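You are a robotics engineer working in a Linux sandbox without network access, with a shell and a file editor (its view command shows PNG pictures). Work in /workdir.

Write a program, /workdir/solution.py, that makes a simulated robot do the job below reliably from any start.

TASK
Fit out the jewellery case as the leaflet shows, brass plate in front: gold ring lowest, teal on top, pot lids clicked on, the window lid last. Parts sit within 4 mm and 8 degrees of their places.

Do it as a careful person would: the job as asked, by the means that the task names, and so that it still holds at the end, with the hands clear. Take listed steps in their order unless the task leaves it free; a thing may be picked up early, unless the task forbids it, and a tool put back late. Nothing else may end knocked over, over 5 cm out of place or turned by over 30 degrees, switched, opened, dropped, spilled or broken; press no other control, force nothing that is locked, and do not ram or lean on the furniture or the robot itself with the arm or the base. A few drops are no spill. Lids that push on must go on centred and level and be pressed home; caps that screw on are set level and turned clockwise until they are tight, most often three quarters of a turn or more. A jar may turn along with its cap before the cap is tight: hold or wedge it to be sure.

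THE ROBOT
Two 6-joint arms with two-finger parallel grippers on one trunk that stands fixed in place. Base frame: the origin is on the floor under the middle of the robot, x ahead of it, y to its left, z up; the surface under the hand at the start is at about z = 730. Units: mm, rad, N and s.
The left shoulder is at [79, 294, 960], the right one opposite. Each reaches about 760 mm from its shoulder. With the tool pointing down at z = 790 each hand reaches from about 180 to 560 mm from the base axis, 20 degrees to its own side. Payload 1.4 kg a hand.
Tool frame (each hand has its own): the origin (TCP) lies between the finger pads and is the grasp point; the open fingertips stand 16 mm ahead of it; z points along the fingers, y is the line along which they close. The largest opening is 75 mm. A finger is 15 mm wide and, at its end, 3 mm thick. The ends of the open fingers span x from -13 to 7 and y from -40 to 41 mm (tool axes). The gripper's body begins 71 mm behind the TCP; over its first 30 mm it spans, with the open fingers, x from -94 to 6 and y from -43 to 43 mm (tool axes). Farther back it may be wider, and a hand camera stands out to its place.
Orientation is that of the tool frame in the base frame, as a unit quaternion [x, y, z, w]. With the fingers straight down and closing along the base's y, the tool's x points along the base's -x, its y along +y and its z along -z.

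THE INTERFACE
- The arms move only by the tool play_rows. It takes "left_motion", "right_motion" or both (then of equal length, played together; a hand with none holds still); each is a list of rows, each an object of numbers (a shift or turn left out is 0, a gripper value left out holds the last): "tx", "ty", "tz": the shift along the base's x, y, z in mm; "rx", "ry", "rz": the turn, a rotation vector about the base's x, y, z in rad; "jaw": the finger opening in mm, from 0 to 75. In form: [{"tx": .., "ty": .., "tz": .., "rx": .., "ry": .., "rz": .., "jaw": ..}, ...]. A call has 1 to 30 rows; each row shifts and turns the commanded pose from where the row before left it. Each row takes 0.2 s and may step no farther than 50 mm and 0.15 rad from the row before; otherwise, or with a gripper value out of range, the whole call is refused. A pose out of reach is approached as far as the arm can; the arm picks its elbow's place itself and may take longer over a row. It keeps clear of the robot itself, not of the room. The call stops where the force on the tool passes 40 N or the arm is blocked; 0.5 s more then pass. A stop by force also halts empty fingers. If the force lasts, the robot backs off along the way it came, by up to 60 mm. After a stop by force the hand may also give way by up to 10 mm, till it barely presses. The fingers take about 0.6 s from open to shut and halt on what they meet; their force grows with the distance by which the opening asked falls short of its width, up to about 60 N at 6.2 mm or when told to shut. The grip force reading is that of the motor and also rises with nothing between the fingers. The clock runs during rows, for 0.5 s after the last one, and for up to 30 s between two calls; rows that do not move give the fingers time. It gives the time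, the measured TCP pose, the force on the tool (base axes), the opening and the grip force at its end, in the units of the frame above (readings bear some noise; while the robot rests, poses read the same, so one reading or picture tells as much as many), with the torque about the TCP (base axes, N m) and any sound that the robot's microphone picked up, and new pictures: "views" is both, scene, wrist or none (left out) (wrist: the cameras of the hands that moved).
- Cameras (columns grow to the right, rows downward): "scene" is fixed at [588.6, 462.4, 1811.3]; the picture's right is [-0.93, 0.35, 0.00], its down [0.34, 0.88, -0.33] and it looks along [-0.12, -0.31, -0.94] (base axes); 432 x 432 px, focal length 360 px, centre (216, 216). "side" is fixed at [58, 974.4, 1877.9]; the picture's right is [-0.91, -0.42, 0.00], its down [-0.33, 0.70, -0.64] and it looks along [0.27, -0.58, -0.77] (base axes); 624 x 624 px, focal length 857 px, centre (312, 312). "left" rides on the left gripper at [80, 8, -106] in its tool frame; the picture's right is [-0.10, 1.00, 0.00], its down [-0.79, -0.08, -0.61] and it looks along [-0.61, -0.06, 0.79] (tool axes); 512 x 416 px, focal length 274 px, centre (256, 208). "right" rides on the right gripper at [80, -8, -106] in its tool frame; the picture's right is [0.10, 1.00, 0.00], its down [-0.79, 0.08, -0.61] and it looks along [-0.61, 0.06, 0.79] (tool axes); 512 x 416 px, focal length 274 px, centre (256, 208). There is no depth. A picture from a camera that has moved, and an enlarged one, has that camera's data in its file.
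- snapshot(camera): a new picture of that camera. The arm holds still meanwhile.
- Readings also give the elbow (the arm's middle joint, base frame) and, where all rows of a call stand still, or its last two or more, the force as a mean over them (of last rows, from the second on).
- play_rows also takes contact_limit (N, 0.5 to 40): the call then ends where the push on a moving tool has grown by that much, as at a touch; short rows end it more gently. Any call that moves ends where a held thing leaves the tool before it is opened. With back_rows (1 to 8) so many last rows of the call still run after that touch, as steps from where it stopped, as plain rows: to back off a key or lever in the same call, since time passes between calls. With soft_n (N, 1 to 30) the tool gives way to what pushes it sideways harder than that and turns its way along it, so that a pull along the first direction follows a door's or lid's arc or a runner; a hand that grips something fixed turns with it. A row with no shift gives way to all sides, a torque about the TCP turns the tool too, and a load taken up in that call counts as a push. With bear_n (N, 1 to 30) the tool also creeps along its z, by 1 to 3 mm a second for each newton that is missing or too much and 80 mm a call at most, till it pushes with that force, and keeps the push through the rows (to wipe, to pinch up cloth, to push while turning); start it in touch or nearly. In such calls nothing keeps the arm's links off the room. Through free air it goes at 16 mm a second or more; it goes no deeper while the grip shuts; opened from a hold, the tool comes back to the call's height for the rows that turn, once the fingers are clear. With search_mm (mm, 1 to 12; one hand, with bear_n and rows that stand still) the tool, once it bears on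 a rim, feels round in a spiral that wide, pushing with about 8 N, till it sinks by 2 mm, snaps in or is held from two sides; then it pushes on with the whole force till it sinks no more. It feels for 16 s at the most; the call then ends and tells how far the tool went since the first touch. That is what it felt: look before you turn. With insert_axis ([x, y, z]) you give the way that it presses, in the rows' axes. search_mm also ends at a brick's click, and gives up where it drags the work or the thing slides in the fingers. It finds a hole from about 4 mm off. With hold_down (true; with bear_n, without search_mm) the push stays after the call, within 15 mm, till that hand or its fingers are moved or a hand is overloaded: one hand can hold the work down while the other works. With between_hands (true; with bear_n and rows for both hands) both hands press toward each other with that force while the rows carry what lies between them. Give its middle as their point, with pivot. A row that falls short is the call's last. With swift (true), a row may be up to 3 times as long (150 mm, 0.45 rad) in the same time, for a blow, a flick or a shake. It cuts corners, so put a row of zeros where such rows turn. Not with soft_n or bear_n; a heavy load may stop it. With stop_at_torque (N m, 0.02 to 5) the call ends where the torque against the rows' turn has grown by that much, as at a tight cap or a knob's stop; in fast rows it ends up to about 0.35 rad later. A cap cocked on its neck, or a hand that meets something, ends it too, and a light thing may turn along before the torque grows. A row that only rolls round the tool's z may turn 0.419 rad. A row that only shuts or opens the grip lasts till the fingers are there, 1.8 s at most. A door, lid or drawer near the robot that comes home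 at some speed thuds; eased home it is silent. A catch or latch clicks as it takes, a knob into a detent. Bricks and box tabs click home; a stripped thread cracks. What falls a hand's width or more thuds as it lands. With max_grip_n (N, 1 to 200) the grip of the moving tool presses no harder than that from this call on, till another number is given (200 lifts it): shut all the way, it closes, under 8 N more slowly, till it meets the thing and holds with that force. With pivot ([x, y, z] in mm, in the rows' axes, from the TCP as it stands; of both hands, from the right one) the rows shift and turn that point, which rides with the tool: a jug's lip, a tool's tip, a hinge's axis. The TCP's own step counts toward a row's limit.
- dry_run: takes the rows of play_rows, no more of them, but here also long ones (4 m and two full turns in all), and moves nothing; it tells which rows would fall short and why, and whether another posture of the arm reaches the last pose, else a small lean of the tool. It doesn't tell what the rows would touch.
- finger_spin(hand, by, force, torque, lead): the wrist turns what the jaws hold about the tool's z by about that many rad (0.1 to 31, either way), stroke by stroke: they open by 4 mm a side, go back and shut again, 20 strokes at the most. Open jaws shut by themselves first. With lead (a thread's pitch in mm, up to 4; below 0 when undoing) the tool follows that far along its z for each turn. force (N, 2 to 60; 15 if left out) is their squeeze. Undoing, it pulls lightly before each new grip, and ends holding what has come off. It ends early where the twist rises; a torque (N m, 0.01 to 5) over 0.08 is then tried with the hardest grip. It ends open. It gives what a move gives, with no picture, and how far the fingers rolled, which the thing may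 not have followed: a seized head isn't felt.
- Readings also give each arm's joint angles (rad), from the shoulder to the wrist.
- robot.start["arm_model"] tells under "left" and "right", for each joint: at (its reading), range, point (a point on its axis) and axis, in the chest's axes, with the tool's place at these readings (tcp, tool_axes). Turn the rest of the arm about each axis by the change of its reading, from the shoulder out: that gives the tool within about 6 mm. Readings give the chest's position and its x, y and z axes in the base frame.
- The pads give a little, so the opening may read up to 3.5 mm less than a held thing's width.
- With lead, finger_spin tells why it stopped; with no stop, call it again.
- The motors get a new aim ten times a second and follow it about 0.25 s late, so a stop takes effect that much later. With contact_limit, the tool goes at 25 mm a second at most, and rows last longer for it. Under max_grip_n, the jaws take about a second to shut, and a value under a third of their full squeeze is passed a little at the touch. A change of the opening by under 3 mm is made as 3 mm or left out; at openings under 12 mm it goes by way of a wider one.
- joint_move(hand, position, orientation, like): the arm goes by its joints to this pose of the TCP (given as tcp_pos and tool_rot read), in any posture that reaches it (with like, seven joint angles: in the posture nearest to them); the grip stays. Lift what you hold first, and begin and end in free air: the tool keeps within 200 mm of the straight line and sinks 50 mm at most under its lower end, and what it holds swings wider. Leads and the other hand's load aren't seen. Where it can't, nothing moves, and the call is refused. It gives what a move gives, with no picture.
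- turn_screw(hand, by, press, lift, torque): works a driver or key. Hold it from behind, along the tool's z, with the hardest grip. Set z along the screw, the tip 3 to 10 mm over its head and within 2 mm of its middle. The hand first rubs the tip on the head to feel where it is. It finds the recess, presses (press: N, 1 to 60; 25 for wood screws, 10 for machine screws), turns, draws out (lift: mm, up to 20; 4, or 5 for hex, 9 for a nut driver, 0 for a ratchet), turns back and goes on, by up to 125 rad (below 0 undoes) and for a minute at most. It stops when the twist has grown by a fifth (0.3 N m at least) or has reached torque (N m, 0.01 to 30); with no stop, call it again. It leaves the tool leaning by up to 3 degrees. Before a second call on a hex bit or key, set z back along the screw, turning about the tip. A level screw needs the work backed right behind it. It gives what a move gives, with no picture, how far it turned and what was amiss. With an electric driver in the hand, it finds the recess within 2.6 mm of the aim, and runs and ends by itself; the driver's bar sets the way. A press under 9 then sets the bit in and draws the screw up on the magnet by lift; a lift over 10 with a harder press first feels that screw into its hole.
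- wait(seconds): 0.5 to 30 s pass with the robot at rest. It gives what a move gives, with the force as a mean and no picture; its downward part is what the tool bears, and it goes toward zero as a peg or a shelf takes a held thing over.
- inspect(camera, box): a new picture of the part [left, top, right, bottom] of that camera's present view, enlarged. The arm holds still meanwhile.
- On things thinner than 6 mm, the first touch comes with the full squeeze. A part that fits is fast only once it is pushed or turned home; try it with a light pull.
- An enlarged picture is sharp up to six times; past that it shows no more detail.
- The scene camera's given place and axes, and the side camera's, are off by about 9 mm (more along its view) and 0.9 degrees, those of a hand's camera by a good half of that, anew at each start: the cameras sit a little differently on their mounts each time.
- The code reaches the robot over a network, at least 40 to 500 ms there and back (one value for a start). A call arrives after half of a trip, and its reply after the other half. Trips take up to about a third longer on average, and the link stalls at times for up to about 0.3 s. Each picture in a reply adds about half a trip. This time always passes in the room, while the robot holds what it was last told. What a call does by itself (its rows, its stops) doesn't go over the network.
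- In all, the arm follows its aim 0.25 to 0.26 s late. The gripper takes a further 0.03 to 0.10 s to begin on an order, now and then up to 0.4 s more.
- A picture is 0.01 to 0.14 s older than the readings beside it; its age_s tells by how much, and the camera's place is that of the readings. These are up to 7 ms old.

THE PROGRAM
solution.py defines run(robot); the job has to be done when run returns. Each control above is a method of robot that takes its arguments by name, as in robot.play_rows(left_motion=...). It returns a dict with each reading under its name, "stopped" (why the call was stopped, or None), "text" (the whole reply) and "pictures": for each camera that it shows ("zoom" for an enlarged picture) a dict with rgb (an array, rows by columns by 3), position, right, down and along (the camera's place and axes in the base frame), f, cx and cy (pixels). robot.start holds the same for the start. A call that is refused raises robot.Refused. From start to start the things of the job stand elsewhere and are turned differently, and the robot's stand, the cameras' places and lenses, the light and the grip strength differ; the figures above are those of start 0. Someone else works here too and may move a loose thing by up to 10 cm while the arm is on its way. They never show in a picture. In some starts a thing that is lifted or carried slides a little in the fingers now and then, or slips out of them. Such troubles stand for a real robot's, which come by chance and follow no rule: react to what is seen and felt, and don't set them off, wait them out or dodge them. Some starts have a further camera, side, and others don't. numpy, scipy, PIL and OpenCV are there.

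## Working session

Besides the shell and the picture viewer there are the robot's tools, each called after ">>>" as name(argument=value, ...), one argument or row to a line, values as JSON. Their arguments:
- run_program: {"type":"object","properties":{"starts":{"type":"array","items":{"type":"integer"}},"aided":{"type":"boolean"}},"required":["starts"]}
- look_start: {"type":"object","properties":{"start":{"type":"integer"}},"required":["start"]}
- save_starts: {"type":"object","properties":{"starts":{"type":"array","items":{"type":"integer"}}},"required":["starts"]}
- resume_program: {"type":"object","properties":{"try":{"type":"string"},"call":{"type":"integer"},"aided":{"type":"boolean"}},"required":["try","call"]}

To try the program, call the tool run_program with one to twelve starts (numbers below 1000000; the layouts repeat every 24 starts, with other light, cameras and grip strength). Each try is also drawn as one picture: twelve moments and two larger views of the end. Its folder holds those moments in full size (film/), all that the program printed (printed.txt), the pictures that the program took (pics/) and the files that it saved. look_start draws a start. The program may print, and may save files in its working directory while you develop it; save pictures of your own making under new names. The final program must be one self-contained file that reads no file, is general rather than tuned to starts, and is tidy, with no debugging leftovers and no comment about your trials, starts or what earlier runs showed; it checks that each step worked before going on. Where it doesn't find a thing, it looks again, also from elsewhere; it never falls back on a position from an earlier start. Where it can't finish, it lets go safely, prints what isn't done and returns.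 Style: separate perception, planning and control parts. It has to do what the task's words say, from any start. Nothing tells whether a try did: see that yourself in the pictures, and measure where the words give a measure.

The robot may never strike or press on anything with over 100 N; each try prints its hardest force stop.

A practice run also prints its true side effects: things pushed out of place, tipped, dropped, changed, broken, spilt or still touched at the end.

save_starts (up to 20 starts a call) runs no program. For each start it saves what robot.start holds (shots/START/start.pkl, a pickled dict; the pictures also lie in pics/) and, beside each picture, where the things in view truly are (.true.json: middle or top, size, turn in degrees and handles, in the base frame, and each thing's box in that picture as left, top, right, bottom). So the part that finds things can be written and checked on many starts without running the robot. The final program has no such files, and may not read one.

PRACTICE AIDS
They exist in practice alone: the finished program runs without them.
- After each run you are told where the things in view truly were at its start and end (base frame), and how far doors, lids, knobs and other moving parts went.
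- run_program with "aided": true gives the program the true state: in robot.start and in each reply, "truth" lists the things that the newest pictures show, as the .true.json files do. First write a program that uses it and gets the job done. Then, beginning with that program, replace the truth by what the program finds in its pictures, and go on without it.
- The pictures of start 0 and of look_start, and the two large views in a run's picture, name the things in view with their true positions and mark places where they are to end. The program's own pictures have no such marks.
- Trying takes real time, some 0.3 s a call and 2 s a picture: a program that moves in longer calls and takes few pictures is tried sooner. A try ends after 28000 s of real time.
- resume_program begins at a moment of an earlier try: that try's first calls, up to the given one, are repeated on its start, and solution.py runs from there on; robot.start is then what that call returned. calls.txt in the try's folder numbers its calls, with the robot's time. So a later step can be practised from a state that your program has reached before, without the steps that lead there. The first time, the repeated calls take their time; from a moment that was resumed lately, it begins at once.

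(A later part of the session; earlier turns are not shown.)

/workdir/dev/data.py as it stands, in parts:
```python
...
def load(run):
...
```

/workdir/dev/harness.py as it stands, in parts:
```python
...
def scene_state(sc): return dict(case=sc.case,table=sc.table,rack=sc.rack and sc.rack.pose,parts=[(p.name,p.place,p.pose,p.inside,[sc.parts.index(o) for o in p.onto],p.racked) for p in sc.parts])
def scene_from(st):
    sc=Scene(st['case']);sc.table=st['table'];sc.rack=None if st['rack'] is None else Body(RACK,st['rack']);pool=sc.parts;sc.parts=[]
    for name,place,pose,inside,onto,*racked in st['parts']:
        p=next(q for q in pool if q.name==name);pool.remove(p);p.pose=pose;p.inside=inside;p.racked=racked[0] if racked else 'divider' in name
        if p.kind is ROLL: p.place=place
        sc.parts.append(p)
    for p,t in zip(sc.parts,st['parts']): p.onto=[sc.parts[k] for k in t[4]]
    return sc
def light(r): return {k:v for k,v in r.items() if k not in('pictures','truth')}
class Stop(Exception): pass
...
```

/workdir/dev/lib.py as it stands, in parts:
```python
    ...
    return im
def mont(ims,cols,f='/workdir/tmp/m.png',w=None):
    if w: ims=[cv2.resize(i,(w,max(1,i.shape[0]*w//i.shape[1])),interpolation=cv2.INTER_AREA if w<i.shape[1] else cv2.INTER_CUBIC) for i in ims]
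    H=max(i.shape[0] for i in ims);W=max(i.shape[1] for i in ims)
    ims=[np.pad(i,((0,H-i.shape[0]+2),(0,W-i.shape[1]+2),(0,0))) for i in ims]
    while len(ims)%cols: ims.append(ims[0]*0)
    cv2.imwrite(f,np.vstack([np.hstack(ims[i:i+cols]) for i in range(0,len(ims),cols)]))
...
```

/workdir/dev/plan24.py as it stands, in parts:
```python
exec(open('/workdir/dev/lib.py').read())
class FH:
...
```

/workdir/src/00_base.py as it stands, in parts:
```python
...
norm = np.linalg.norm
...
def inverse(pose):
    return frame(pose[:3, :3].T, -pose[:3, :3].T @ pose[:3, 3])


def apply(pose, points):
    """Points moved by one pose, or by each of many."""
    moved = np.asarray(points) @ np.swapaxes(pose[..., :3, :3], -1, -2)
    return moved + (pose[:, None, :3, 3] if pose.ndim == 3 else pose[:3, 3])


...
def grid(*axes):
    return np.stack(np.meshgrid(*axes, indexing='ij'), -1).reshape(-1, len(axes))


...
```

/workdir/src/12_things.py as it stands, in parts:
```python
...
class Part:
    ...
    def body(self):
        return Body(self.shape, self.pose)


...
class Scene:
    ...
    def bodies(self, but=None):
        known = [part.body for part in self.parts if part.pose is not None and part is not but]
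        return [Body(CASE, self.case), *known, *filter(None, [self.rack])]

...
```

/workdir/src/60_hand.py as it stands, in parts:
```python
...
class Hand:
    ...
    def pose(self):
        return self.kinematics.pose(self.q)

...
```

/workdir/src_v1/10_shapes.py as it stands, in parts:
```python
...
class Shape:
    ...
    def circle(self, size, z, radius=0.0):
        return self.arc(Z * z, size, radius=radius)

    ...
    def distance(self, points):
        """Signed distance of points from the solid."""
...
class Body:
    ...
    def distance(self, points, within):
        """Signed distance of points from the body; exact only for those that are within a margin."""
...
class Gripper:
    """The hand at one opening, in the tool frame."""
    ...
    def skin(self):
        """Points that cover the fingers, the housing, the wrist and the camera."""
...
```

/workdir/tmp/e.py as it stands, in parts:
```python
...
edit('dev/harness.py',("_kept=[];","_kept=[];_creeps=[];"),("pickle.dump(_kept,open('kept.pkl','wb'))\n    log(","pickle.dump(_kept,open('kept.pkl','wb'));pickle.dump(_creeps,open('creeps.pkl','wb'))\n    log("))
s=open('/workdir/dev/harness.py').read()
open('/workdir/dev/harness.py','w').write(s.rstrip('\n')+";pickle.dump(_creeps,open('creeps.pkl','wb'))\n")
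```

```bash
cd /workdir; grep -n "plan ring roll\|GATE ring roll\|TROUBLE\|examine ring roll\|=== " runs/032_start{48,51,53,55}/out.txt | grep -v "divider\|pot\|lid" | cut -d/ -f2- | sed 's/out.txt:[0-9]*://' | cut -c1-170
```

```text
032_start48/238| === 3 ring post  sim 556 real 1094 cpu 145
032_start48/299| === 4 pillow  sim 657 real 1252 cpu 158
032_start48/347| === 5 ring roll  sim 742 real 1368 cpu 170
032_start48/347|  plan ring roll R w21 o41 s37/38 halt(346,275)t0 c6.2
032_start48/349|  plan ring roll R w21 o41 s36/38 halt(346,275)t0 c6.1
032_start48/370|  plan ring roll L w21 o41 s15/20 h0 t13 c1.4
032_start48/399|   GATE ring roll 50 try 0 to 37.2: 35.8 35.8 [  0.8  -0.5  35.8  -3.9 -22.8   3.9]
032_start48/409|   GATE ring roll 34 try 0 to 3.2: 31.2 31.2 [  2.1  -1.0  31.2  10.0 -25.0  -1.8]
032_start48/426|   GATE ring roll 34 try 1 to 3.2: 31.4 31.4 [  1.2  -2.3  31.4 -32.7   6.3   1.7]
032_start48/443|   GATE ring roll 34 try 2 to 3.2: 33.4 33.4 [ 1.6 -0.8 33.4 -2.0  8.7 -7.4]
032_start48/459|   GATE ring roll 34 try 3 to 3.2: 31.6 31.6 [  1.4  -0.7  31.6  22.0 -26.2   6.2]
032_start48/474|   GATE ring roll 34 try 4 to 3.2: 31.8 31.8 [-0.4 -1.1 31.8  5.7 14.5 -3.6]
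032_start48/487|   GATE ring roll 34 try 5 to 3.2: 32.2 32.2 [  1.6  -1.2  32.2 -17.7 -27.9   2.1]
032_start48/501|   GATE ring roll 34 try 6 to 3.2: 31.7 31.7 [-0.1 -1.0 31.7  0.0 13.6 -7.4]
032_start48/501| TROUBLE the ring roll does not go in
032_start48/522|   GATE ring roll 50 try 0 to 37.2: 48.9 48.9 [ 2.6 -0.4 48.9 -3.9  3.1  7.9]
032_start48/536|   GATE ring roll 50 try 1 to 37.2: 36.6 36.6 [ 0.6  0.2 36.6 -6.1 -4.4 -5.9]
032_start48/546|   GATE ring roll 34 try 0 to 3.2: 2.1 2.1 [ -1.8  -0.4   2.1 -12.3 -29.6 -12.8]
032_start48/555|   GATE ring roll 0 try 0 to -1.0: 2.2 2.2 [  0.1   0.7   2.2   1.8 -78.1   5.7]
032_start48/561|  examine ring roll left 65 119 [ 1.8 -0.4 -1.4  0.4 -1.1  1.0]
032_start48/561| === 6 ring roll  sim 1098 real 1991 cpu 226
032_start48/561|  plan ring roll R w21 o41 s37/38 halt(346,275)t0 c5.6
032_start48/577|  replan ring roll R w21 o0 s37/36 halt(346,275)t0 c5.3
032_start48/590|  plan ring roll L w21 o41 s15/17 h0 t8 c1.0
032_start48/621|   GATE ring roll 50 try 0 to 37.2: 34.9 34.9 [-10.4   2.5  34.9   8.5 -11.4  -2.6]
032_start48/633|   GATE ring roll 34 try 0 to 3.2: 31.8 31.8 [ -5.0   1.5  31.8 -25.5  88.7   7.1]
032_start48/659|   GATE ring roll 34 try 1 to 3.2: 7.2 7.2 [  1.6   2.9   7.2   7.8 -40.1  -6.2]
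032_start48/681|   GATE ring roll 34 try 2 to 3.2: 4.9 4.9 [ 2.6  3.9  4.9  8.1  4.3  5.4]
032_start48/690|   GATE ring roll 0 try 0 to -1.0: 4.4 4.4 [ 1.5  4.0  4.4 11.2 -0.5 -3.4]
032_start48/705|   GATE ring roll 0 try 1 to -1.0: 4.0 4.0 [ 0.0  4.0  4.0  7.6 -8.2  0.1]
032_start48/717|   GATE ring roll 0 try 2 to -1.0: 1.1 1.1 [ -1.7   5.2   1.1   2.9 -14.5  10.8]
032_start48/723|  examine ring roll left 64 124 [ 0.3  5.5 -0.7  0.1 -1.3  1.2]
032_start48/725|  examine ring roll left 59 230 [-1.0  4.5  1.1 -2.7  0.5  1.0]
032_start48/725|  plan ring roll L w21 o25 s15/17 h0 t8 c4.0
032_start48/742|  replan ring roll L w21 o0 s17/17 h0 t8 c0.9
032_start48/755|   GATE ring roll 50 try 0 to 37.2: 37.6 37.6 [ 0.0 -0.2 37.6  1.8 -6.3 -2.6]
032_start48/767|   GATE ring roll 34 try 0 to 3.2: 4.9 4.9 [ -0.3   3.7   4.9  -7.6 -66.0   6.9]
032_start48/775|   GATE ring roll 0 try 0 to -1.0: 4.4 4.4 [-2.4  4.5  4.4 17.5 15.9 -2.9]
032_start48/789|   GATE ring roll 0 try 1 to -1.0: 8.4 8.4 [-5.3  3.6  8.4 16.6 -0.7 -0.4]
032_start48/789| TROUBLE the ring roll does not go in
032_start48/793|  replan ring roll L w21 o41 s22/22 mis20 h0 t13 c1.7
032_start48/812|   GATE ring roll 50 try 0 to 37.2: 37.1 37.1 [  0.9   0.4  37.1   0.1 -19.9   6.7]
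032_start48/825|   GATE ring roll 34 try 0 to 3.2: 2.5 2.5 [ -3.8  -1.2   2.5 -14.3 -27.2  14.6]
032_start48/834|   GATE ring roll 0 try 0 to -1.0: 1.1 1.1 [-2.8 -0.5  1.1  9.9 -0.3  1.6]
032_start48/840|  examine ring roll left 71 133 [-3.5 -0.7  5.6 -0.3  3.8  0.6]
032_start48/842|  examine ring roll left 70 220 [-0.4 -0.7  1.1  1.0  0.7  1.0]
032_start48/842| === 7 ring roll  sim 1593 real 2964 cpu 310
032_start48/842|  plan ring roll R w21 o41 s37/38 halt(346,275)t0 c11.3
032_start48/845|  plan ring roll R w21 o41 s37/38 halt(346,275)t0 c11.1
032_start48/874|  plan ring roll L w21 o41 s15/15 h16 t0 c6.1
032_start48/908|   GATE ring roll 34 try 0 to 21.2: 20.4 20.4 [  0.8   0.0  20.4  -3.0 -20.4   2.2]
032_start48/918|   GATE ring roll 18 try 0 to 3.2: 4.0 4.0 [ -0.5  -0.2   4.0  -3.8 -36.4  -0.9]
032_start48/924|   GATE ring roll 0 try 0 to -1.0: -1.8 -1.8 [ -1.3  -0.4  -1.8  -6.1 -21.0  -2.2]
032_start48/930|  examine ring roll left 69 107 [-0.5 -0.2  1.3 -0.4 -1.3  2.6]
032_start48/931|  examine ring roll left 64 114 [ 0.9 -0.0 -0.4  1.4  0.4  2.5]
032_start48/932|  examine ring roll left 57 118 [-0.2 -2.8  1.1 -1.1 -0.9  3.6]
032_start48/934|  examine ring roll left 55 218 [-0.5 -3.1  1.8 -0.6 -1.1  2.7]
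032_start48/934| === 8 gold ring  sim 1800 real 3253 cpu 352
032_start48/972| === 9 silver ring  sim 1868 real 3353 cpu 358
032_start48/1007| === 10 teal ring  sim 1930 real 3453 cpu 364
032_start48/1627|  examine ring roll left 57 91 [ 1.9 -2.0 -1.6 -2.2 -0.8  2.4]
032_start48/1628|  examine ring roll left 70 82 [-1.9 -1.9  2.4  0.2  2.5  2.2]
032_start48/1630|  examine ring roll left 68 158 [-0.6 -1.7  1.3  1.7 -0.4  3.1]
032_start48/1632|  examine ring roll left 56 118 [-5.3 -0.4  7.8 -1.6  4.2  1.7]
032_start48/1634|  examine ring roll left 66 189 [-1.5 -1.3  1.3 -1.8  0.0  2.4]
032_start51/240| === 3 ring post  sim 520 real 1080 cpu 154
032_start51/312| === 4 pillow  sim 623 real 1262 cpu 166
032_start51/357| === 5 ring roll  sim 693 real 1365 cpu 180
032_start51/357|  plan ring roll R w21 o41 s49/52 h0 t18 c4.4
032_start51/386|   GATE ring roll 50 try 0 to 37.2: 42.4 42.4 [ -4.0  -3.0  42.4   4.7 -91.2 -10.9]
032_start51/401|   GATE ring roll 50 try 1 to 37.2: 37.8 37.8 [  0.5   0.2  37.8 -21.9  27.8   8.6]
032_start51/416| TROUBLE the case is not where it was
032_start51/438|   GATE ring roll 50 try 0 to 37.2: 41.1 41.1 [-9.3  0.5 41.1  0.2 -3.5 16.8]
032_start51/449|   GATE ring roll 50 try 1 to 37.2: 46.2 46.2 [ 1.8  0.8 46.2  0.3 -6.1  0.4]
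032_start51/464|   GATE ring roll 50 try 2 to 37.2: 53.3 53.3 [  1.0   2.7  53.3  10.8   3.3   4.4]
032_start51/478|   GATE ring roll 50 try 3 to 37.2: 44.6 44.6 [  8.4  -0.3  44.6 -16.5  18.7 -21.7]
032_start51/478| TROUBLE the ring roll does not go in
032_start51/491|  plan ring roll L w21 o41 s8/15 h0 t13 c1.2
032_start51/521|   GATE ring roll 50 try 0 to 37.2: 37.4 37.4 [-1.4 -0.2 37.4  0.1 -1.3 -1.2]
032_start51/531|   GATE ring roll 34 try 0 to 3.2: 30.7 30.7 [ 0.0 -1.3 30.7  1.4  2.7 -3.6]
032_start51/547|   GATE ring roll 34 try 1 to 3.2: 31.0 31.0 [  2.2  -1.5  31.0 -10.6   1.6  -1.0]
032_start51/557|   GATE ring roll 34 try 2 to 3.2: 31.2 31.2 [  2.6  -0.9  31.2  -2.3 -28.4  -0.6]
032_start51/571|   GATE ring roll 34 try 3 to 3.2: 30.8 30.8 [ 2.5 -1.2 30.8 -4.6 -0.9 -3.2]
032_start51/586|   GATE ring roll 34 try 4 to 3.2: 31.0 31.0 [  0.9  -1.2  31.0  -2.1 -19.1   0.5]
032_start51/604|   GATE ring roll 34 try 5 to 3.2: 30.6 30.6 [ 2.5 -1.2 30.6  5.2 12.9 -3.0]
032_start51/620|   GATE ring roll 34 try 6 to 3.2: 31.3 31.3 [ -0.3  -1.2  31.3  -5.9 -25.6   1.8]
032_start51/620| TROUBLE the ring roll does not go in
032_start51/638|   GATE ring roll 50 try 0 to 37.2: 37.6 37.6 [  1.5  -0.6  37.6   8.2 -29.7   2.6]
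032_start51/648|   GATE ring roll 34 try 0 to 3.2: 31.2 31.2 [  0.0  -1.5  31.2 -12.1 -19.0   2.1]
032_start51/666|   GATE ring roll 34 try 1 to 3.2: 30.6 30.6 [ 0.3 -1.5 30.6 -4.8 14.4 -5.6]
032_start51/680|   GATE ring roll 34 try 2 to 3.2: 31.2 31.2 [  2.6  -1.0  31.2   3.4 -33.4   1.2]
032_start53/213| === 3 ring post  sim 509 real 992 cpu 134
032_start53/275| === 4 ring roll  sim 612 real 1152 cpu 142
032_start53/275|  plan ring roll R w21 o41 s36/38 halt(418,222)t0 c6.6
032_start53/290|  replan ring roll R w21 o0 s37/40 halt(418,222)t0 c5.9
032_start53/301|  plan ring roll L w21 o41 s30/33 h0 t13 c2.0
032_start53/331|   GATE ring roll 50 try 0 to 37.2: 38.9 38.9 [  1.6  -0.4  38.9   9.0 -37.4  -1.4]
032_start53/340|   GATE ring roll 34 try 0 to 3.2: 33.4 33.4 [  0.5  -0.9  33.4  10.2 -34.9   9.9]
032_start53/352|   GATE ring roll 34 try 1 to 3.2: 33.7 33.7 [  2.9  -1.2  33.7 -10.2  -2.8   2.9]
032_start53/368|   GATE ring roll 34 try 2 to 3.2: 33.6 33.6 [ 1.7 -1.0 33.6 -2.0 -5.1 -1.3]
032_start53/383|   GATE ring roll 34 try 3 to 3.2: 34.5 34.5 [  1.4  -0.6  34.5  -4.7 -20.1   6.5]
032_start53/399|   GATE ring roll 34 try 4 to 3.2: 33.7 33.7 [ 2.8 -0.9 33.7  0.6 13.9 -0.2]
032_start53/408|   GATE ring roll 34 try 5 to 3.2: 34.0 34.0 [  2.6  -0.9  34.0  -1.3 -20.8  -1.5]
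032_start53/423|   GATE ring roll 34 try 6 to 3.2: 34.0 34.0 [  2.2  -0.9  34.0  -8.0 -26.2   7.2]
032_start53/423| TROUBLE the ring roll does not go in
032_start53/443|   GATE ring roll 50 try 0 to 37.2: 40.6 40.6 [  1.0  -0.2  40.6  -0.1 -33.2   6.7]
032_start53/454|   GATE ring roll 50 try 1 to 37.2: 36.8 36.8 [  0.0   0.6  36.8   0.2  12.3   2.8]
032_start53/466|   GATE ring roll 34 try 0 to 3.2: 0.5 0.5 [-1.6  0.8  0.5 -3.2 39.2  5.7]
032_start53/471|   GATE ring roll 0 try 0 to -1.0: 0.5 0.5 [-1.1  0.2  0.5 -7.0 40.1 -0.2]
032_start53/477|  examine ring roll left 79 128 [-1.4  0.2  1.5 -0.3 -0.4  0.2]
032_start53/477| === 5 ring roll  sim 937 real 1695 cpu 192
032_start53/477|  plan ring roll R w71 o75 s37/40 halt(411,-152)t0 c9.2
032_start53/510|  plan ring roll L w21 o41 s30/31 h0 t8 c1.7
032_start53/513|  plan ring roll L w21 o41 s29/31 h0 t8 c1.7
032_start53/525|  replan ring roll L w21 o41 s31/31 mis9 h0 t8 c1.3
032_start53/544|   GATE ring roll 50 try 0 to 37.2: 36.3 36.3 [ -1.0  -0.9  36.3  -0.4 -22.0  -3.3]
032_start53/557|   GATE ring roll 34 try 0 to 3.2: 21.0 21.0 [ -0.7  -0.8  21.0  -3.5 -44.4 -10.1]
032_start53/582|   GATE ring roll 34 try 1 to 3.2: 2.9 2.9 [ 0.5  5.1  2.9 -9.1 30.2  0.5]
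032_start53/591|   GATE ring roll 0 try 0 to -1.0: 4.2 4.2 [  0.7   6.0   4.2  14.2 -14.7   8.8]
032_start53/605|   GATE ring roll 0 try 1 to -1.0: 5.3 5.3 [ 0.1  5.5  5.3 13.9 -5.5  5.4]
032_start53/605| TROUBLE the ring roll does not go in
032_start53/624|   GATE ring roll 50 try 0 to 37.2: 36.0 36.0 [ -2.4   0.2  36.0   3.1 -19.7   9.2]
032_start53/637|   GATE ring roll 34 try 0 to 3.2: 3.9 3.9 [ -1.9  -0.1   3.9   9.3 -22.8  17.4]
032_start53/645|   GATE ring roll 0 try 0 to -1.0: 1.6 1.6 [ -0.2  -1.4   1.6  13.7 -35.8  -5.0]
032_start53/651|  examine ring roll left 75 128 [-1.3 -0.5  4.0  1.7  0.1  0.8]
032_start53/654|  examine ring roll left 52 273 [ 0.2 -0.5  0.9  1.3 -0.9  1.1]
032_start53/654| === 6 pillow  sim 1238 real 2218 cpu 231
032_start53/728| === 7 ring roll  sim 1396 real 2464 cpu 261
032_start53/728|  plan ring roll R w71 o75 s55/55 halt(411,-152)t0 c21.6
032_start53/731|  plan ring roll R w71 o75 s54/55 halt(411,-152)t0 c23.4
032_start53/732|  plan ring roll R w71 o75 s57/50 mis8 halt(411,-152)t0 c22.5
032_start53/733|  plan ring roll R w71 o75 s56/50 mis8 halt(411,-152)t0 c25.2
032_start53/749|  replan ring roll R w71 o75 s50/56 halt(411,-152)t0 c17.7
032_start53/760|  plan ring roll L w21 o41 s30/31 h16 t0 c9.1
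032_start53/763|  plan ring roll L w21 o41 s29/31 h16 t0 c9.1
032_start53/796|   GATE ring roll 34 try 0 to 21.2: 20.9 20.9 [ -1.8   0.7  20.9  18.9 -41.4   7.1]
032_start53/807|   GATE ring roll 18 try 0 to 3.2: 2.9 2.9 [  1.3   0.3   2.9 -21.3 -35.8   6.8]
032_start53/815|   GATE ring roll 0 try 0 to -1.0: 3.5 3.5 [  0.8   0.2   3.5 -24.1 -36.6   0.8]
032_start53/829|   GATE ring roll 0 try 1 to -1.0: 0.2 0.2 [  2.6   0.6   0.2 -10.6 -54.1   7.9]
032_start53/835|  examine ring roll left 72 131 [ 0.3  0.2  2.6 -1.4 -1.5 -0.1]
032_start53/836|  examine ring roll left 82 110 [-0.1  0.4 -1.4 -1.7  0.1  2.1]
032_start53/837|  examine ring roll left 56 123 [ 0.0 -2.1  1.0 -0.3 -0.9  4.3]
032_start53/837| === 8 gold ring  sim 1633 real 2865 cpu 325
032_start53/873| === 9 silver ring  sim 1699 real 2978 cpu 332
032_start53/913| === 10 teal ring  sim 1768 real 3100 cpu 339
032_start53/920| TROUBLE the left arm stopped: stopped in row 3 (left hand): the force on the tool passed its limit at 40 N (the readings are from after the stop); the co
032_start53/1436|  examine ring roll left 62 99 [ 1.5  0.6 -2.5 -0.4 -3.0  2.6]
032_start53/1438|  examine ring roll left 73 77 [-1.9 -1.6  4.6 -1.5  2.8  2.4]
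032_start53/1441|  examine ring roll left 65 158 [-0.1 -3.4  0.9 -2.5  0.0  3.6]
032_start53/1447|  examine ring roll left 56 139 [ 1.3  0.6  0.9 -0.9 -3.1 -0.2]
032_start55/207| === 3 ring post  sim 467 real 978 cpu 146
032_start55/266| === 4 ring roll  sim 553 real 1124 cpu 157
032_start55/266|  plan ring roll R w21 o41 s7/8 halt(464,-28)t0 c4.4
032_start55/291|  plan ring roll L w21 o41 s15/21 h0 t13 c1.3
032_start55/293|  plan ring roll L w21 o41 s16/21 h0 t13 c1.3
032_start55/306|  replan ring roll L w21 o41 s20/25 h0 t18 c1.9
032_start55/323|   GATE ring roll 50 try 0 to 37.2: 38.8 38.8 [ 1.2  0.3 38.8 -6.2  1.2  5.9]
032_start55/336|   GATE ring roll 34 try 0 to 3.2: 2.5 2.5 [ 0.0 -1.5  2.5 -2.3 24.5 18.1]
032_start55/345|   GATE ring roll 0 try 0 to -1.0: 1.7 1.7 [-1.9  0.6  1.7 -0.6 -5.4  1.7]
032_start55/351|  examine ring roll left 67 89 [ 2.6 -3.2 -3.2  0.0 -0.1 -0.0]
032_start55/353|  examine ring roll left 54 181 [ 0.6 -3.7  1.3 -2.8  2.6 -0.4]
032_start55/353| === 5 ring roll  sim 748 real 1422 cpu 227
032_start55/353|  plan ring roll R w71 o75 s29/30 halt(464,-28)t0 c7.8
032_start55/355|  plan ring roll L w21 o31 s31/31 mis8 h0 t8 c6.5
032_start55/358|  plan ring roll L w21 o31 s30/31 mis8 h0 t8 c6.4
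032_start55/362| TROUBLE the ring roll is not under the hand
032_start55/365|  plan ring roll R w71 o75 s10/10 halt(464,-28)t0 c7.0
032_start55/368|  plan ring roll R w21 o41 s12/8 halt(464,-28)t0 c5.2
032_start55/369|  plan ring roll R w21 o41 s9/8 halt(464,-28)t0 c4.8
032_start55/385|  replan ring roll R w21 o41 s11/11 mis7 halt(464,-28)t0 c3.9
032_start55/394|  plan ring roll L w21 o41 s23/24 h0 t8 c1.1
032_start55/397|  plan ring roll L w21 o41 s23/24 h0 t8 c1.3
032_start55/414|  replan ring roll L w21 o41 s23/26 h0 t13 c1.1
032_start55/427|   GATE ring roll 50 try 0 to 37.2: 36.4 36.4 [-2.1  0.9 36.4  2.3 11.7  6.3]
032_start55/445|   GATE ring roll 34 try 0 to 3.2: 7.1 7.1 [ 2.6  6.4  7.1 -6.4 -3.9  9.6]
032_start55/460|   GATE ring roll 34 try 1 to 3.2: 21.3 21.3 [  0.3   0.2  21.3   8.2  47.2  11.1]
032_start55/474|   GATE ring roll 34 try 2 to 3.2: 21.4 21.4 [ 0.6  0.0 21.4  1.7 -2.2  7.3]
032_start55/489|   GATE ring roll 34 try 3 to 3.2: 21.2 21.2 [-0.0 -0.2 21.2  0.5 22.9 10.9]
032_start55/506|   GATE ring roll 34 try 4 to 3.2: 21.4 21.4 [  0.6   0.2  21.4   6.0   2.1   2.0]
032_start55/521|   GATE ring roll 34 try 5 to 3.2: 21.3 21.3 [ 0.9 -0.1 21.3  7.1 20.1  9.7]
032_start55/538|   GATE ring roll 34 try 6 to 3.2: 21.3 21.3 [-0.4  0.0 21.3  1.7  4.4  5.1]
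032_start55/538| TROUBLE the ring roll does not go in
032_start55/553|   GATE ring roll 50 try 0 to 37.2: 49.7 49.7 [ 2.1  0.2 49.7 -7.7 -4.5  0.8]
032_start55/565|   GATE ring roll 50 try 1 to 37.2: 36.6 36.6 [ 0.0  0.2 36.6 13.8 20.9 -2.5]
032_start55/578|   GATE ring roll 34 try 0 to 3.2: 3.0 3.0 [-1.2 -0.5  3.0 15.9 48.5 -5.0]
032_start55/586|   GATE ring roll 0 try 0 to -1.0: 2.2 2.2 [ -1.5  -0.7   2.2  -8.4  52.3 -11.1]
032_start55/592|  examine ring roll left 82 120 [ 0.2 -1.5 -0.5 -2.2  1.8  0.8]
032_start55/592| === 6 pillow  sim 1289 real 2401 cpu 433
032_start55/664| === 7 ring roll  sim 1392 real 2621 cpu 446
032_start55/664|  plan ring roll R w36 o56 s31/30 halt(479,-67)t89 c20.7
032_start55/665|  plan ring roll R w36 o56 s31/30 halt(479,-67)t89 c21.1
032_start55/669| TROUBLE the ring roll is not under the hand
032_start55/672|  plan ring roll R w36 o56 s31/30 halt(479,-67)t89 c23.5
032_start55/673|  plan ring roll R w36 o56 s29/30 halt(479,-67)t89 c22.7
032_start55/674|  plan ring roll R w36 o56 s31/30 halt(479,-67)t89 c23.5
032_start55/702|  plan ring roll L w71 o75 s40/38 halt(322,577)t12 c14.9
032_start55/705|  plan ring roll L w71 o75 s31/40 halt(322,576)t20 c16.1
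032_start55/733|  plan ring roll L w21 o41 s0/1 h16 t0 c5.8
032_start55/757|   GATE ring roll 34 try 0 to 21.2: 20.5 20.5 [-0.1  0.1 20.5 -6.3 16.1  1.2]
032_start55/767|   GATE ring roll 18 try 0 to 3.2: -0.8 -0.8 [-2.1  0.6 -0.8 -6.3 60.7 -3.2]
032_start55/775|   GATE ring roll 0 try 0 to -1.0: -0.9 -0.9 [-1.8  0.5 -0.9  7.6 10.0 -2.0]
032_start55/781|  examine ring roll left 72 117 [ 2.6 -0.6  2.8 -0.4 -2.0  3.0]
032_start55/783|  examine ring roll left 72 193 [-0.5 -0.7  0.9 -0.5  0.0  3.0]
032_start55/784|  examine ring roll left 45 118 [-10.6 -16.9  13.5  -1.3  10.3  -1.8]
032_start55/786|  examine ring roll left 39 143 [ 2.5 -1.4 -0.8 -4.2 -1.1 -6.7]
032_start55/788|  examine ring roll left 75 129 [-0.3 -2.8  0.5 -0.7  1.3  3.2]
032_start55/788| === 8 gold ring  sim 1822 real 3347 cpu 727
032_start55/818| === 9 silver ring  sim 1872 real 3431 cpu 734
032_start55/849| === 10 teal ring  sim 1922 real 3518 cpu 740
```

```bash
cd /workdir; grep -n "plan ring roll\|GATE ring roll\|TROUBLE\|examine ring roll" runs/032_start{57,58,62}/out.txt | cut -d/ -f2- | sed 's/out.txt:[0-9]*://' | cut -c5-170
```

```text
start57/265| TROUBLE the left arm fell short
start57/388|  plan ring roll R w21 o41 s37/41 h0 t18 c3.2
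start57/401|  replan ring roll R w21 o41 s45/39 mis8 h0 t18 c3.0
start57/418|   GATE ring roll 50 try 0 to 37.2: 47.3 47.3 [ 1.1  0.8 47.3  9.6  7.9 -7.8]
start57/437|   GATE ring roll 50 try 1 to 37.2: 33.5 33.5 [-1.1 -1.3 33.5  3.7 -3.7  1.2]
start57/452|   GATE ring roll 34 try 0 to 3.2: 4.8 4.8 [ -1.5  -1.0   4.8 -20.6  12.4   5.0]
start57/458|   GATE ring roll 0 try 0 to -1.0: -0.5 -0.5 [ -3.3   0.1  -0.5 -19.8  17.2  -3.5]
start57/464|  examine ring roll right 70 127 [-0.4 -0.2  1.6  0.5  0.7 -0.8]
start57/464|  plan ring roll R w21 o41 s24/33 h0 t13 c1.8
start57/494|   GATE ring roll 50 try 0 to 37.2: 37.7 37.7 [ 0.4 -0.7 37.7 21.1 -7.7  0.5]
start57/507|   GATE ring roll 34 try 0 to 3.2: 19.3 19.3 [  0.6   2.8  19.3  49.2 -28.7   6.0]
start57/526|   GATE ring roll 34 try 1 to 3.2: 14.6 14.6 [  1.9   4.1  14.6   1.1  12.6   2.9]
start57/546|   GATE ring roll 34 try 2 to 3.2: 19.4 19.4 [  2.4   2.7  19.4  39.7 -33.1   2.2]
start57/569|   GATE ring roll 34 try 3 to 3.2: 14.8 14.8 [ 1.9  4.1 14.8 -0.0  7.4 10.8]
start57/591|   GATE ring roll 34 try 4 to 3.2: 18.3 18.3 [  1.6   3.3  18.3  46.9 -37.2   2.6]
start57/614|   GATE ring roll 34 try 5 to 3.2: 15.7 15.7 [  1.6   3.4  15.7 -10.5   2.5  -2.7]
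start57/634|   GATE ring roll 34 try 6 to 3.2: 17.9 17.9 [  1.3   3.6  17.9  50.5 -25.7  -5.4]
start57/634| TROUBLE the ring roll does not go in
start57/652|   GATE ring roll 50 try 0 to 37.2: 33.1 33.1 [-2.0 -2.7 33.1  2.8 -7.5  4.4]
start57/673|   GATE ring roll 34 try 0 to 3.2: 13.4 13.4 [ 1.6  4.5 13.4 -4.7  0.3 -5.2]
start57/698|   GATE ring roll 34 try 1 to 3.2: 13.2 13.2 [  2.5   4.6  13.2 -10.8  -0.3  -4.2]
start57/719|   GATE ring roll 34 try 2 to 3.2: 18.2 18.2 [  2.0   3.6  18.2  55.9 -28.9  -4.3]
start57/745|   GATE ring roll 34 try 3 to 3.2: 11.9 11.9 [  0.5   4.9  11.9 -15.4  -8.0  -8.4]
start57/765|   GATE ring roll 34 try 4 to 3.2: 18.2 18.2 [  2.3   3.4  18.2  44.4 -27.4   2.3]
start57/791|   GATE ring roll 34 try 5 to 3.2: 12.6 12.6 [ 2.3  5.0 12.6 -5.8 14.4  8.7]
start57/791| TROUBLE the ring roll does not go in
start58/248|  plan ring roll L w21 o41 s20/20 mis14 h0 t13 c5.3
start58/249|  plan ring roll L w21 o41 s18/20 mis14 h0 t13 c5.0
start58/264|  replan ring roll L w21 o41 s20/31 mis10 h0 t18 c2.1
start58/283|   GATE ring roll 50 try 0 to 37.2: 46.3 46.3 [  1.6  -0.0  46.3 -18.0 -87.2  -9.0]
start58/297|   GATE ring roll 50 try 1 to 37.2: 48.3 48.3 [ 0.2 -0.3 48.3 -6.7 -7.2 -7.6]
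start58/314|   GATE ring roll 50 try 2 to 37.2: 46.0 46.0 [  4.9   1.1  46.0  -2.5 -59.8 -18.2]
start58/327|   GATE ring roll 50 try 3 to 37.2: 34.2 34.2 [-4.5  5.1 34.2 16.1 34.1  8.8]
start58/343|   GATE ring roll 34 try 0 to 3.2: 1.4 1.4 [ -1.3  -1.2   1.4  12.9 -37.2   2.8]
start58/348|   GATE ring roll 0 try 0 to -1.0: 1.5 1.5 [ -0.8  -1.3   1.5 -13.7 -23.5 -15.7]
start58/354|  examine ring roll left 70 98 [ 2.5 -2.0 -3.6 -0.1 -0.8 -0.9]
start58/356|  examine ring roll left 49 272 [-0.2 -1.1  1.2  0.3  0.7 -1.0]
start58/399|  plan ring roll R w21 o41 s55/56 h0 t13 c4.3
start58/401|  plan ring roll R w21 o41 s53/56 h0 t13 c4.2
start58/427|   GATE ring roll 50 try 0 to 37.2: 33.5 33.5 [ -2.2  -2.5  33.5  -2.9 -12.1  -2.5]
start58/444| TROUBLE the case is not where it was
start58/465|   GATE ring roll 46 try 0 to 33.2: 32.5 32.5 [-0.3 -1.8 32.5  6.9 -2.0  6.2]
start58/478| TROUBLE the case is not where it was
start58/500|   GATE ring roll 50 try 0 to 37.2: 34.3 34.3 [-2.3  0.3 34.3 23.3 -5.7 10.7]
start58/514| TROUBLE the case is not where it was
start58/540|   GATE ring roll 50 try 0 to 37.2: 35.0 35.0 [ -2.7  -2.2  35.0   5.6 -21.5   3.0]
start58/555|   GATE ring roll 34 try 0 to 3.2: 17.9 17.9 [-1.9  4.2 17.9 12.0 -1.6  4.8]
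start58/572|   GATE ring roll 34 try 1 to 3.2: 23.2 23.2 [  0.1   1.4  23.2 -15.2  -9.2   9.4]
start58/592|   GATE ring roll 34 try 2 to 3.2: 15.1 15.1 [-0.9  4.3 15.1  6.6 -4.5 -8.8]
start58/611|   GATE ring roll 34 try 3 to 3.2: 20.9 20.9 [ -4.4   4.9  20.9  47.1 -38.6  13.1]
start58/637|   GATE ring roll 34 try 4 to 3.2: 14.9 14.9 [ 1.1  3.4 14.9 -1.4 12.1 -6.0]
start58/658|   GATE ring roll 34 try 5 to 3.2: 19.3 19.3 [ -5.8   8.1  19.3  50.5 -15.2  45.1]
start58/658| TROUBLE the ring roll does not go in
start58/671|  plan ring roll L w21 o41 s23/24 h0 t8 c1.3
start58/702|   GATE ring roll 50 try 0 to 37.2: 48.6 48.6 [ 5.0 -0.8 48.6  1.0 -9.5  3.5]
start58/717|   GATE ring roll 50 try 1 to 37.2: 32.1 32.1 [-2.0  1.7 32.1 -4.0 -5.4 -2.1]
start62/202|  plan ring roll R w21 o41 s2/0 halt(308,-281)t0 c5.7
start62/226|  plan ring roll L w21 o41 s38/40 h0 t13 c2.5
start62/229|  plan ring roll L w21 o41 s36/40 h0 t13 c2.5
start62/258|   GATE ring roll 50 try 0 to 37.2: 37.2 37.2 [-0.7 -1.0 37.2 -0.5  1.8  0.3]
start62/267|   GATE ring roll 34 try 0 to 3.2: 33.1 33.1 [ 1.1 -0.8 33.1  3.2 -6.2  0.3]
start62/281|   GATE ring roll 34 try 1 to 3.2: 33.5 33.5 [  0.6  -0.9  33.5 -14.3   8.6  -4.3]
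start62/295|   GATE ring roll 34 try 2 to 3.2: 33.7 33.7 [  0.9  -0.4  33.7   7.3 -15.2   5.3]
start62/306|   GATE ring roll 34 try 3 to 3.2: 34.4 34.4 [ 0.6 -0.9 34.4 -8.2 -8.9  8.1]
start62/314|   GATE ring roll 34 try 4 to 3.2: 33.3 33.3 [  0.3  -1.0  33.3   2.7  29.8 -17.5]
start62/328|   GATE ring roll 34 try 5 to 3.2: 33.6 33.6 [  0.6  -0.7  33.6   8.2 -12.5   7.9]
start62/340|   GATE ring roll 34 try 6 to 3.2: 34.6 34.6 [ -0.2  -0.3  34.6  -3.8 -13.0   1.2]
start62/340| TROUBLE the ring roll does not go in
start62/359|   GATE ring roll 50 try 0 to 37.2: 36.5 36.5 [-1.6 -0.5 36.5 -1.8 -4.2  2.1]
start62/370|   GATE ring roll 34 try 0 to 3.2: 1.4 1.4 [  2.9  -0.0   1.4 -18.6   1.8 -19.9]
start62/376|   GATE ring roll 0 try 0 to -1.0: -0.8 -0.8 [ 0.0  0.6 -0.8 19.7  6.2 -6.9]
start62/382|  examine ring roll left 66 99 [-0.2  0.7 -2.2  1.1 -1.3  1.3]
start62/508|  plan ring roll L w21 o41 s48/51 h0 t8 c3.6
start62/536|   GATE ring roll 50 try 0 to 37.2: 38.3 38.3 [-2.1  0.9 38.3 -3.6  9.3  4.7]
start62/544|   GATE ring roll 34 try 0 to 3.2: 24.0 24.0 [-1.2  0.6 24.0 -3.9  6.8  5.9]
start62/560|   GATE ring roll 34 try 1 to 3.2: 9.4 9.4 [-2.3  0.7  9.4  3.5 21.3  7.5]
start62/578| TROUBLE the case is not where it was
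start62/598|   GATE ring roll 50 try 0 to 37.2: 36.2 36.2 [-1.2 -0.4 36.2  1.5 24.7 -4.6]
start62/613|   GATE ring roll 34 try 0 to 3.2: 9.5 9.5 [-1.7  2.0  9.5 -4.5 19.2 28.2]
start62/634|   GATE ring roll 34 try 1 to 3.2: 10.8 10.8 [-0.6  1.2 10.8 -7.6  8.1 19.6]
start62/652|   GATE ring roll 34 try 2 to 3.2: 11.2 11.2 [-1.7  1.7 11.2 -9.9 28.0 19.6]
start62/672|   GATE ring roll 34 try 3 to 3.2: 10.5 10.5 [-2.0  3.2 10.5 11.3 10.3 37.8]
start62/692|   GATE ring roll 34 try 4 to 3.2: 11.7 11.7 [ 0.6  1.6 11.7 10.3 -9.9 40.7]
start62/706|   GATE ring roll 34 try 5 to 3.2: 26.7 26.7 [ 0.1 -0.9 26.7 12.1 33.1 14.3]
start62/724|   GATE ring roll 34 try 6 to 3.2: 7.1 7.1 [  0.6   1.6   7.1 -19.3  -3.5  -3.3]
start62/724| TROUBLE the ring roll does not go in
start62/728|  replan ring roll L w21 o41 s52/56 h0 t8 c4.2
start62/744|   GATE ring roll 50 try 0 to 37.2: 36.7 36.7 [-0.8 -0.1 36.7 -4.8 -5.0  1.7]
start62/752|   GATE ring roll 34 try 0 to 3.2: 19.1 19.1 [  2.0   3.0  19.1  11.9 -34.1  -0.4]
start62/772| TROUBLE the case is not where it was
start62/794|   GATE ring roll 46 try 0 to 33.2: 32.7 32.7 [-0.9 -0.5 32.7 -1.4  9.2  1.2]
start62/804| TROUBLE the case is not where it was
start62/824|   GATE ring roll 46 try 0 to 33.2: 33.5 33.5 [ -1.4   0.6  33.5 -10.5  17.3  -1.2]
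start62/835| TROUBLE the case is not where it was
```

```bash
cd /workdir; cat dev/lib.py; cat > dev/xs.py <<'E'
"""xs.py RUN:call[:x|y] ... : cross-sections (silhouettes) in the case frame"""
import sys,pickle
exec(open('/workdir/dev/lib.py').read())
src=open('/workdir/dev/harness.py').read()
exec(src[src.index('def scene_from'):src.index('def light')])
ims=[]
for a in sys.argv[1:]:
    run,call,*ax=a.split(':');call=int(call);ax=ax[0] if ax else 'y'
    K=pickle.load(open(f'/workdir/runs/{run}/kept.pkl','rb'))
    tag,c,views,st,grasps=min(K,key=lambda k:abs(k[1]-call))
    sc=scene_from(st);back=inverse(sc.case);pose,gap=views[0][4][0];tool=back@pose
    held=min([p for p in sc.parts if p.pose is not None],key=lambda p:norm(p.pose[:3,3]-pose[:3,3]))
    S=5;u=1 if ax=='y' else 0;mid=(back@held.pose)[:3,3]
    im=np.full((110*S,110*S,3),255,np.uint8)
    def px(p): return (int((p[u]-mid[u]+55)*S),int((110-p[2])*S))
    g=grid(np.arange(110*S)/S,np.arange(110*S)/S);P=np.zeros((len(g),3));P[:,2]=110-g[:,0];P[:,u]=g[:,1]-55+mid[u]
    for off,col in ((-34.5,(200,200,255)),(34.5,(200,255,200)),(0,(150,150,150))):
        P[:,1-u]=mid[1-u]+off;W=apply(sc.case,P)
        for b in sc.bodies(but=held): im[(b.distance(W,1)<0).reshape(im.shape[:2])]=col
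    P[:,1-u]=mid[1-u];im[(held.body.distance(apply(sc.case,P),1)<0).reshape(im.shape[:2])]=(200,100,255)
    G=Gripper(gap);pts=np.random.default_rng(0).uniform([-94,-60,-70],[6,60,16],(400000,3));pts=pts[G.distance(pts)<0]
    for p in apply(tool,pts): cv2.circle(im,px(p),1,(0,0,0),-1)
    W=apply(pose,np.vstack([pts,G.skin()]));d=np.min([b.distance(W,10) for b in sc.bodies(but=held)],0)
    print(a,tag,c,'gap',gap,'finger clearance %.1f'%d.min(),'at',apply(back,W[d.argmin()]).round(1),'part',mid.round(1))
    cv2.putText(im,a,(3,15),0,.5,(0,0,255),1);ims.append(im)
while len(ims)%3: ims.append(ims[0]*0)
cv2.imwrite('/workdir/tmp/m.png',np.vstack([np.hstack(ims[i:i+3]) for i in range(0,len(ims),3)]))
E
python3 dev/xs.py 032_start51:531 032_start48:409 032_start48:546 032_start55:489 032_start57:526 032_start62:652
```

```text
import glob,pickle,sys,time,json
for _f in sorted(glob.glob('/workdir/src/*.py')): exec(compile(open(_f).read(),_f,'exec'))
def log(*a): print(*a)
np.set_printoptions(precision=1,suppress=True,linewidth=200)
def draw(view,items,k=2,box=None):
    im=cv2.resize(np.ascontiguousarray(view.rgb[:,:,::-1]),None,fx=k,fy=k,interpolation=cv2.INTER_CUBIC)
    for o in items:
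        for p in (o.pixels if hasattr(o,'pixels') else o): cv2.circle(im,tuple(int(round(((c+.5)*k-.5)*16)) for c in p),14,(0,255,255),-1,cv2.LINE_AA,4)
    if box is not None:
        b=(np.array(box)*k).astype(int).clip(0);im=im[b[1]:b[3],b[0]:b[2]]
    return im
def mont(ims,cols,f='/workdir/tmp/m.png',w=None):
    if w: ims=[cv2.resize(i,(w,max(1,i.shape[0]*w//i.shape[1])),interpolation=cv2.INTER_AREA if w<i.shape[1] else cv2.INTER_CUBIC) for i in ims]
    H=max(i.shape[0] for i in ims);W=max(i.shape[1] for i in ims)
    ims=[np.pad(i,((0,H-i.shape[0]+2),(0,W-i.shape[1]+2),(0,0))) for i in ims]
    while len(ims)%cols: ims.append(ims[0]*0)
    cv2.imwrite(f,np.vstack([np.hstack(ims[i:i+cols]) for i in range(0,len(ims),cols)]))
def label(im,t):
    im=np.ascontiguousarray(im);cv2.putText(im,t,(3,14),0,.5,(0,0,0),3);cv2.putText(im,t,(3,14),0,.5,(255,255,255),1);return im
def bundle(make,x0,xsig,groups,iters=4,reach=3,log=print):
    """groups: list of dict(views=[(view,arg,others)],pose,expected,prior); make(x,arg)->Shape"""
    x=np.array(x0,float);n=len(x);xsig=np.array(xsig,float)
    for it in range(iters):
        rc=reach[it] if np.ndim(reach) else reach
        H=np.diag(xsig**-2);b=H@(np.array(x0)-x);parts=[];res=[]
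        for g in groups:
            A=[];T=[];W=[]
            for v,arg,others in g['views']:
                o=v.outline(make(x,arg),g['pose'],others)
                if len(o.points)<5: continue
                off,w=v.edges_near(o.pixels,o.normals,rc);sg=rc/2-.55
                ag=w*np.exp(-.5*(off/sg)**2);sh=ag/(ag.sum(1,keepdims=True)+.15);ww=sh.sum(1);t=(sh*off).sum(1)/(ww+1e-9)
                Jp=v.sensitivity(o.points,o.normals,g['pose'][:3,3]);Jx=np.zeros((len(t),n))
                for k in range(n):
                    xx=x.copy();xx[k]+=1e-3;o2=v.outline(make(xx,arg),g['pose'],others)
                    d=o2.pixels[None]-o.pixels[:,None];j=norm(d,axis=2).argmin(1);d=d[np.arange(len(j)),j]
                    Jx[:,k]=np.where(norm(d,axis=1)<.05,(d*o.normals).sum(1)/1e-3,0)
                A.append(np.c_[Jx,Jp]);T.append(t);W.append(ww);res.append((t,ww))
            if not A: parts.append(None);continue
            A=np.vstack(A);T=np.concatenate(T);W=np.concatenate(W)/1.4**2
            N=A.T@(A*W[:,None]);r=A.T@(W*T);N[n:,n:]+=g['prior'];r[n:]+=g['prior']@difference(g['expected'],g['pose'])
            Ci=np.linalg.inv(N[n:,n:]);H+=N[:n,:n]-N[:n,n:]@Ci@N[n:,:n];b+=r[:n]-N[:n,n:]@Ci@r[n:];parts.append((Ci,N[n:,:n],r[n:]))
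        dx=np.linalg.solve(H,b);x+=dx
        for g,p in zip(groups,parts):
            if p: g['pose']=nudged(g['pose'],p[0]@(p[2]-p[1]@dx))
        t=np.concatenate([r[0] for r in res]);w=np.concatenate([r[1] for r in res])
        log(it,'rms',round(np.sqrt((w*t*t).sum()/w.sum()),3),'w',round(w.mean(),2),x)
    log('sd',np.sqrt(np.diag(np.linalg.inv(H))))
    return x
032_start51:531 watch ring roll 531 gap 19.9 finger clearance 1.3 at [ 36.  114.5  57. ] part [40.1 97.4 39. ]
032_start48:409 watch ring roll 409 gap 19.9 finger clearance 1.3 at [ 38.2 114.8  57. ] part [41.7 97.7 39.5]
032_start48:546 watch ring roll 546 gap 19.9 finger clearance 5.8 at [ 36.4 106.2  32.8] part [37.9 97.8 10.5]
032_start55:489 watch ring roll 489 gap 19.9 finger clearance 0.1 at [37.3 39.1 40.1] part [39.6 54.6 29.6]
032_start57:526 watch ring roll 526 gap 20.2 finger clearance 0.3 at [36.9 40.9 38.5] part [41.6 58.9 23. ]
032_start62:652 watch ring roll 652 gap 19.6 finger clearance 0.2 at [30.8 40.2 39.4] part [37.9 56.6 18.7]
```

View /workdir/tmp/m.png

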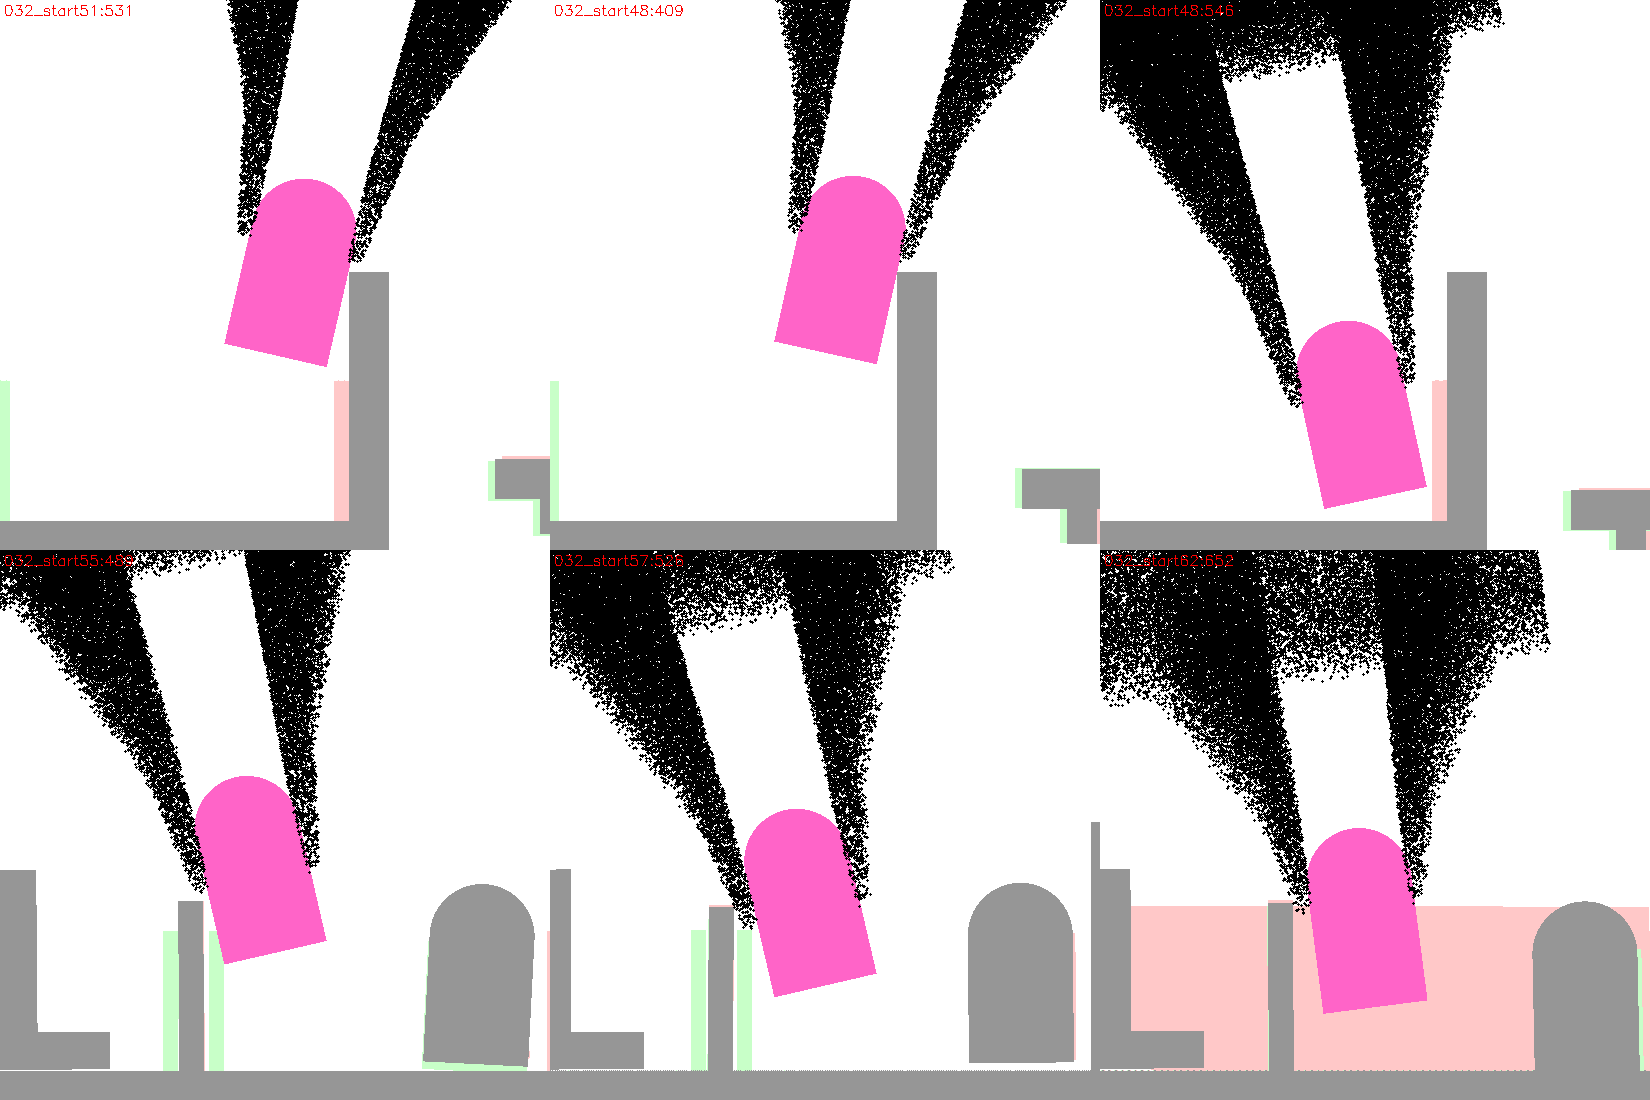

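```bash
cd /workdir; for s in 51 58 62; do grep -B3 "TROUBLE the case is not" runs/032_start$s/out.txt | grep "case\|load" | cut -c1-150; done; python3 dev/ks.py 032_start58 444 478; cp tmp/m.png tmp/m1.png;  python3 dev/ks.py 032_start62 578 772; cat dev/ks.py
```

```text
416|   case 80 15 [-3.1  1.5  0.3  3.0  0.3  2.0]
416| TROUBLE the case is not where it was
444|   case 0 0 [-3.0 -3.0 -3.0  0.0  0.0  0.0]
444| TROUBLE the case is not where it was
478|   case 40 17 [ 2.9  0.0 -2.8 -6.8  0.3 -7.0]
478| TROUBLE the case is not where it was
514|   case 27 11 [-1.3 -3.0 -3.2  4.2 -0.2  9.3]
514| TROUBLE the case is not where it was
578|   case 78 30 [ 3.0 -1.5  0.0 -3.7  0.1 -3.4]
578| TROUBLE the case is not where it was
772|   case 81 31 [-0.2  3.0  0.5 -9.0  0.6 -7.4]
772| TROUBLE the case is not where it was
804|   case 89 29 [-3.3  0.0  0.5 -4.2  0.4 -5.1]
804| TROUBLE the case is not where it was
835|   case 89 29 [-1.6  0.0  0.2  0.9  0.1  1.2]
835| TROUBLE the case is not where it was
"""ks.py RUN call...  -> tmp/m.png montage of kept overlays"""
import sys,glob,cv2,numpy as np,os
run=glob.glob('/workdir/runs/'+sys.argv[1]+'*')[0];tiles=[]
for c in sys.argv[2:]:
    sel=None
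    if ':' in c: c,sel=c.split(':')
    im=cv2.imread(f'{run}/k/{int(c):04d}.jpg');t=[im[y:y+416,x:x+512] for y in range(0,im.shape[0],416) for x in range(0,im.shape[1],512)]
    tiles+=t if sel is None else [t[int(sel)]]
cols=min(3,len(tiles)) if len(tiles)!=4 else 2
while len(tiles)%cols: tiles.append(tiles[0]*0)
cv2.imwrite('/workdir/tmp/m.png',np.vstack([np.hstack(tiles[i:i+cols]) for i in range(0,len(tiles),cols)]))
```

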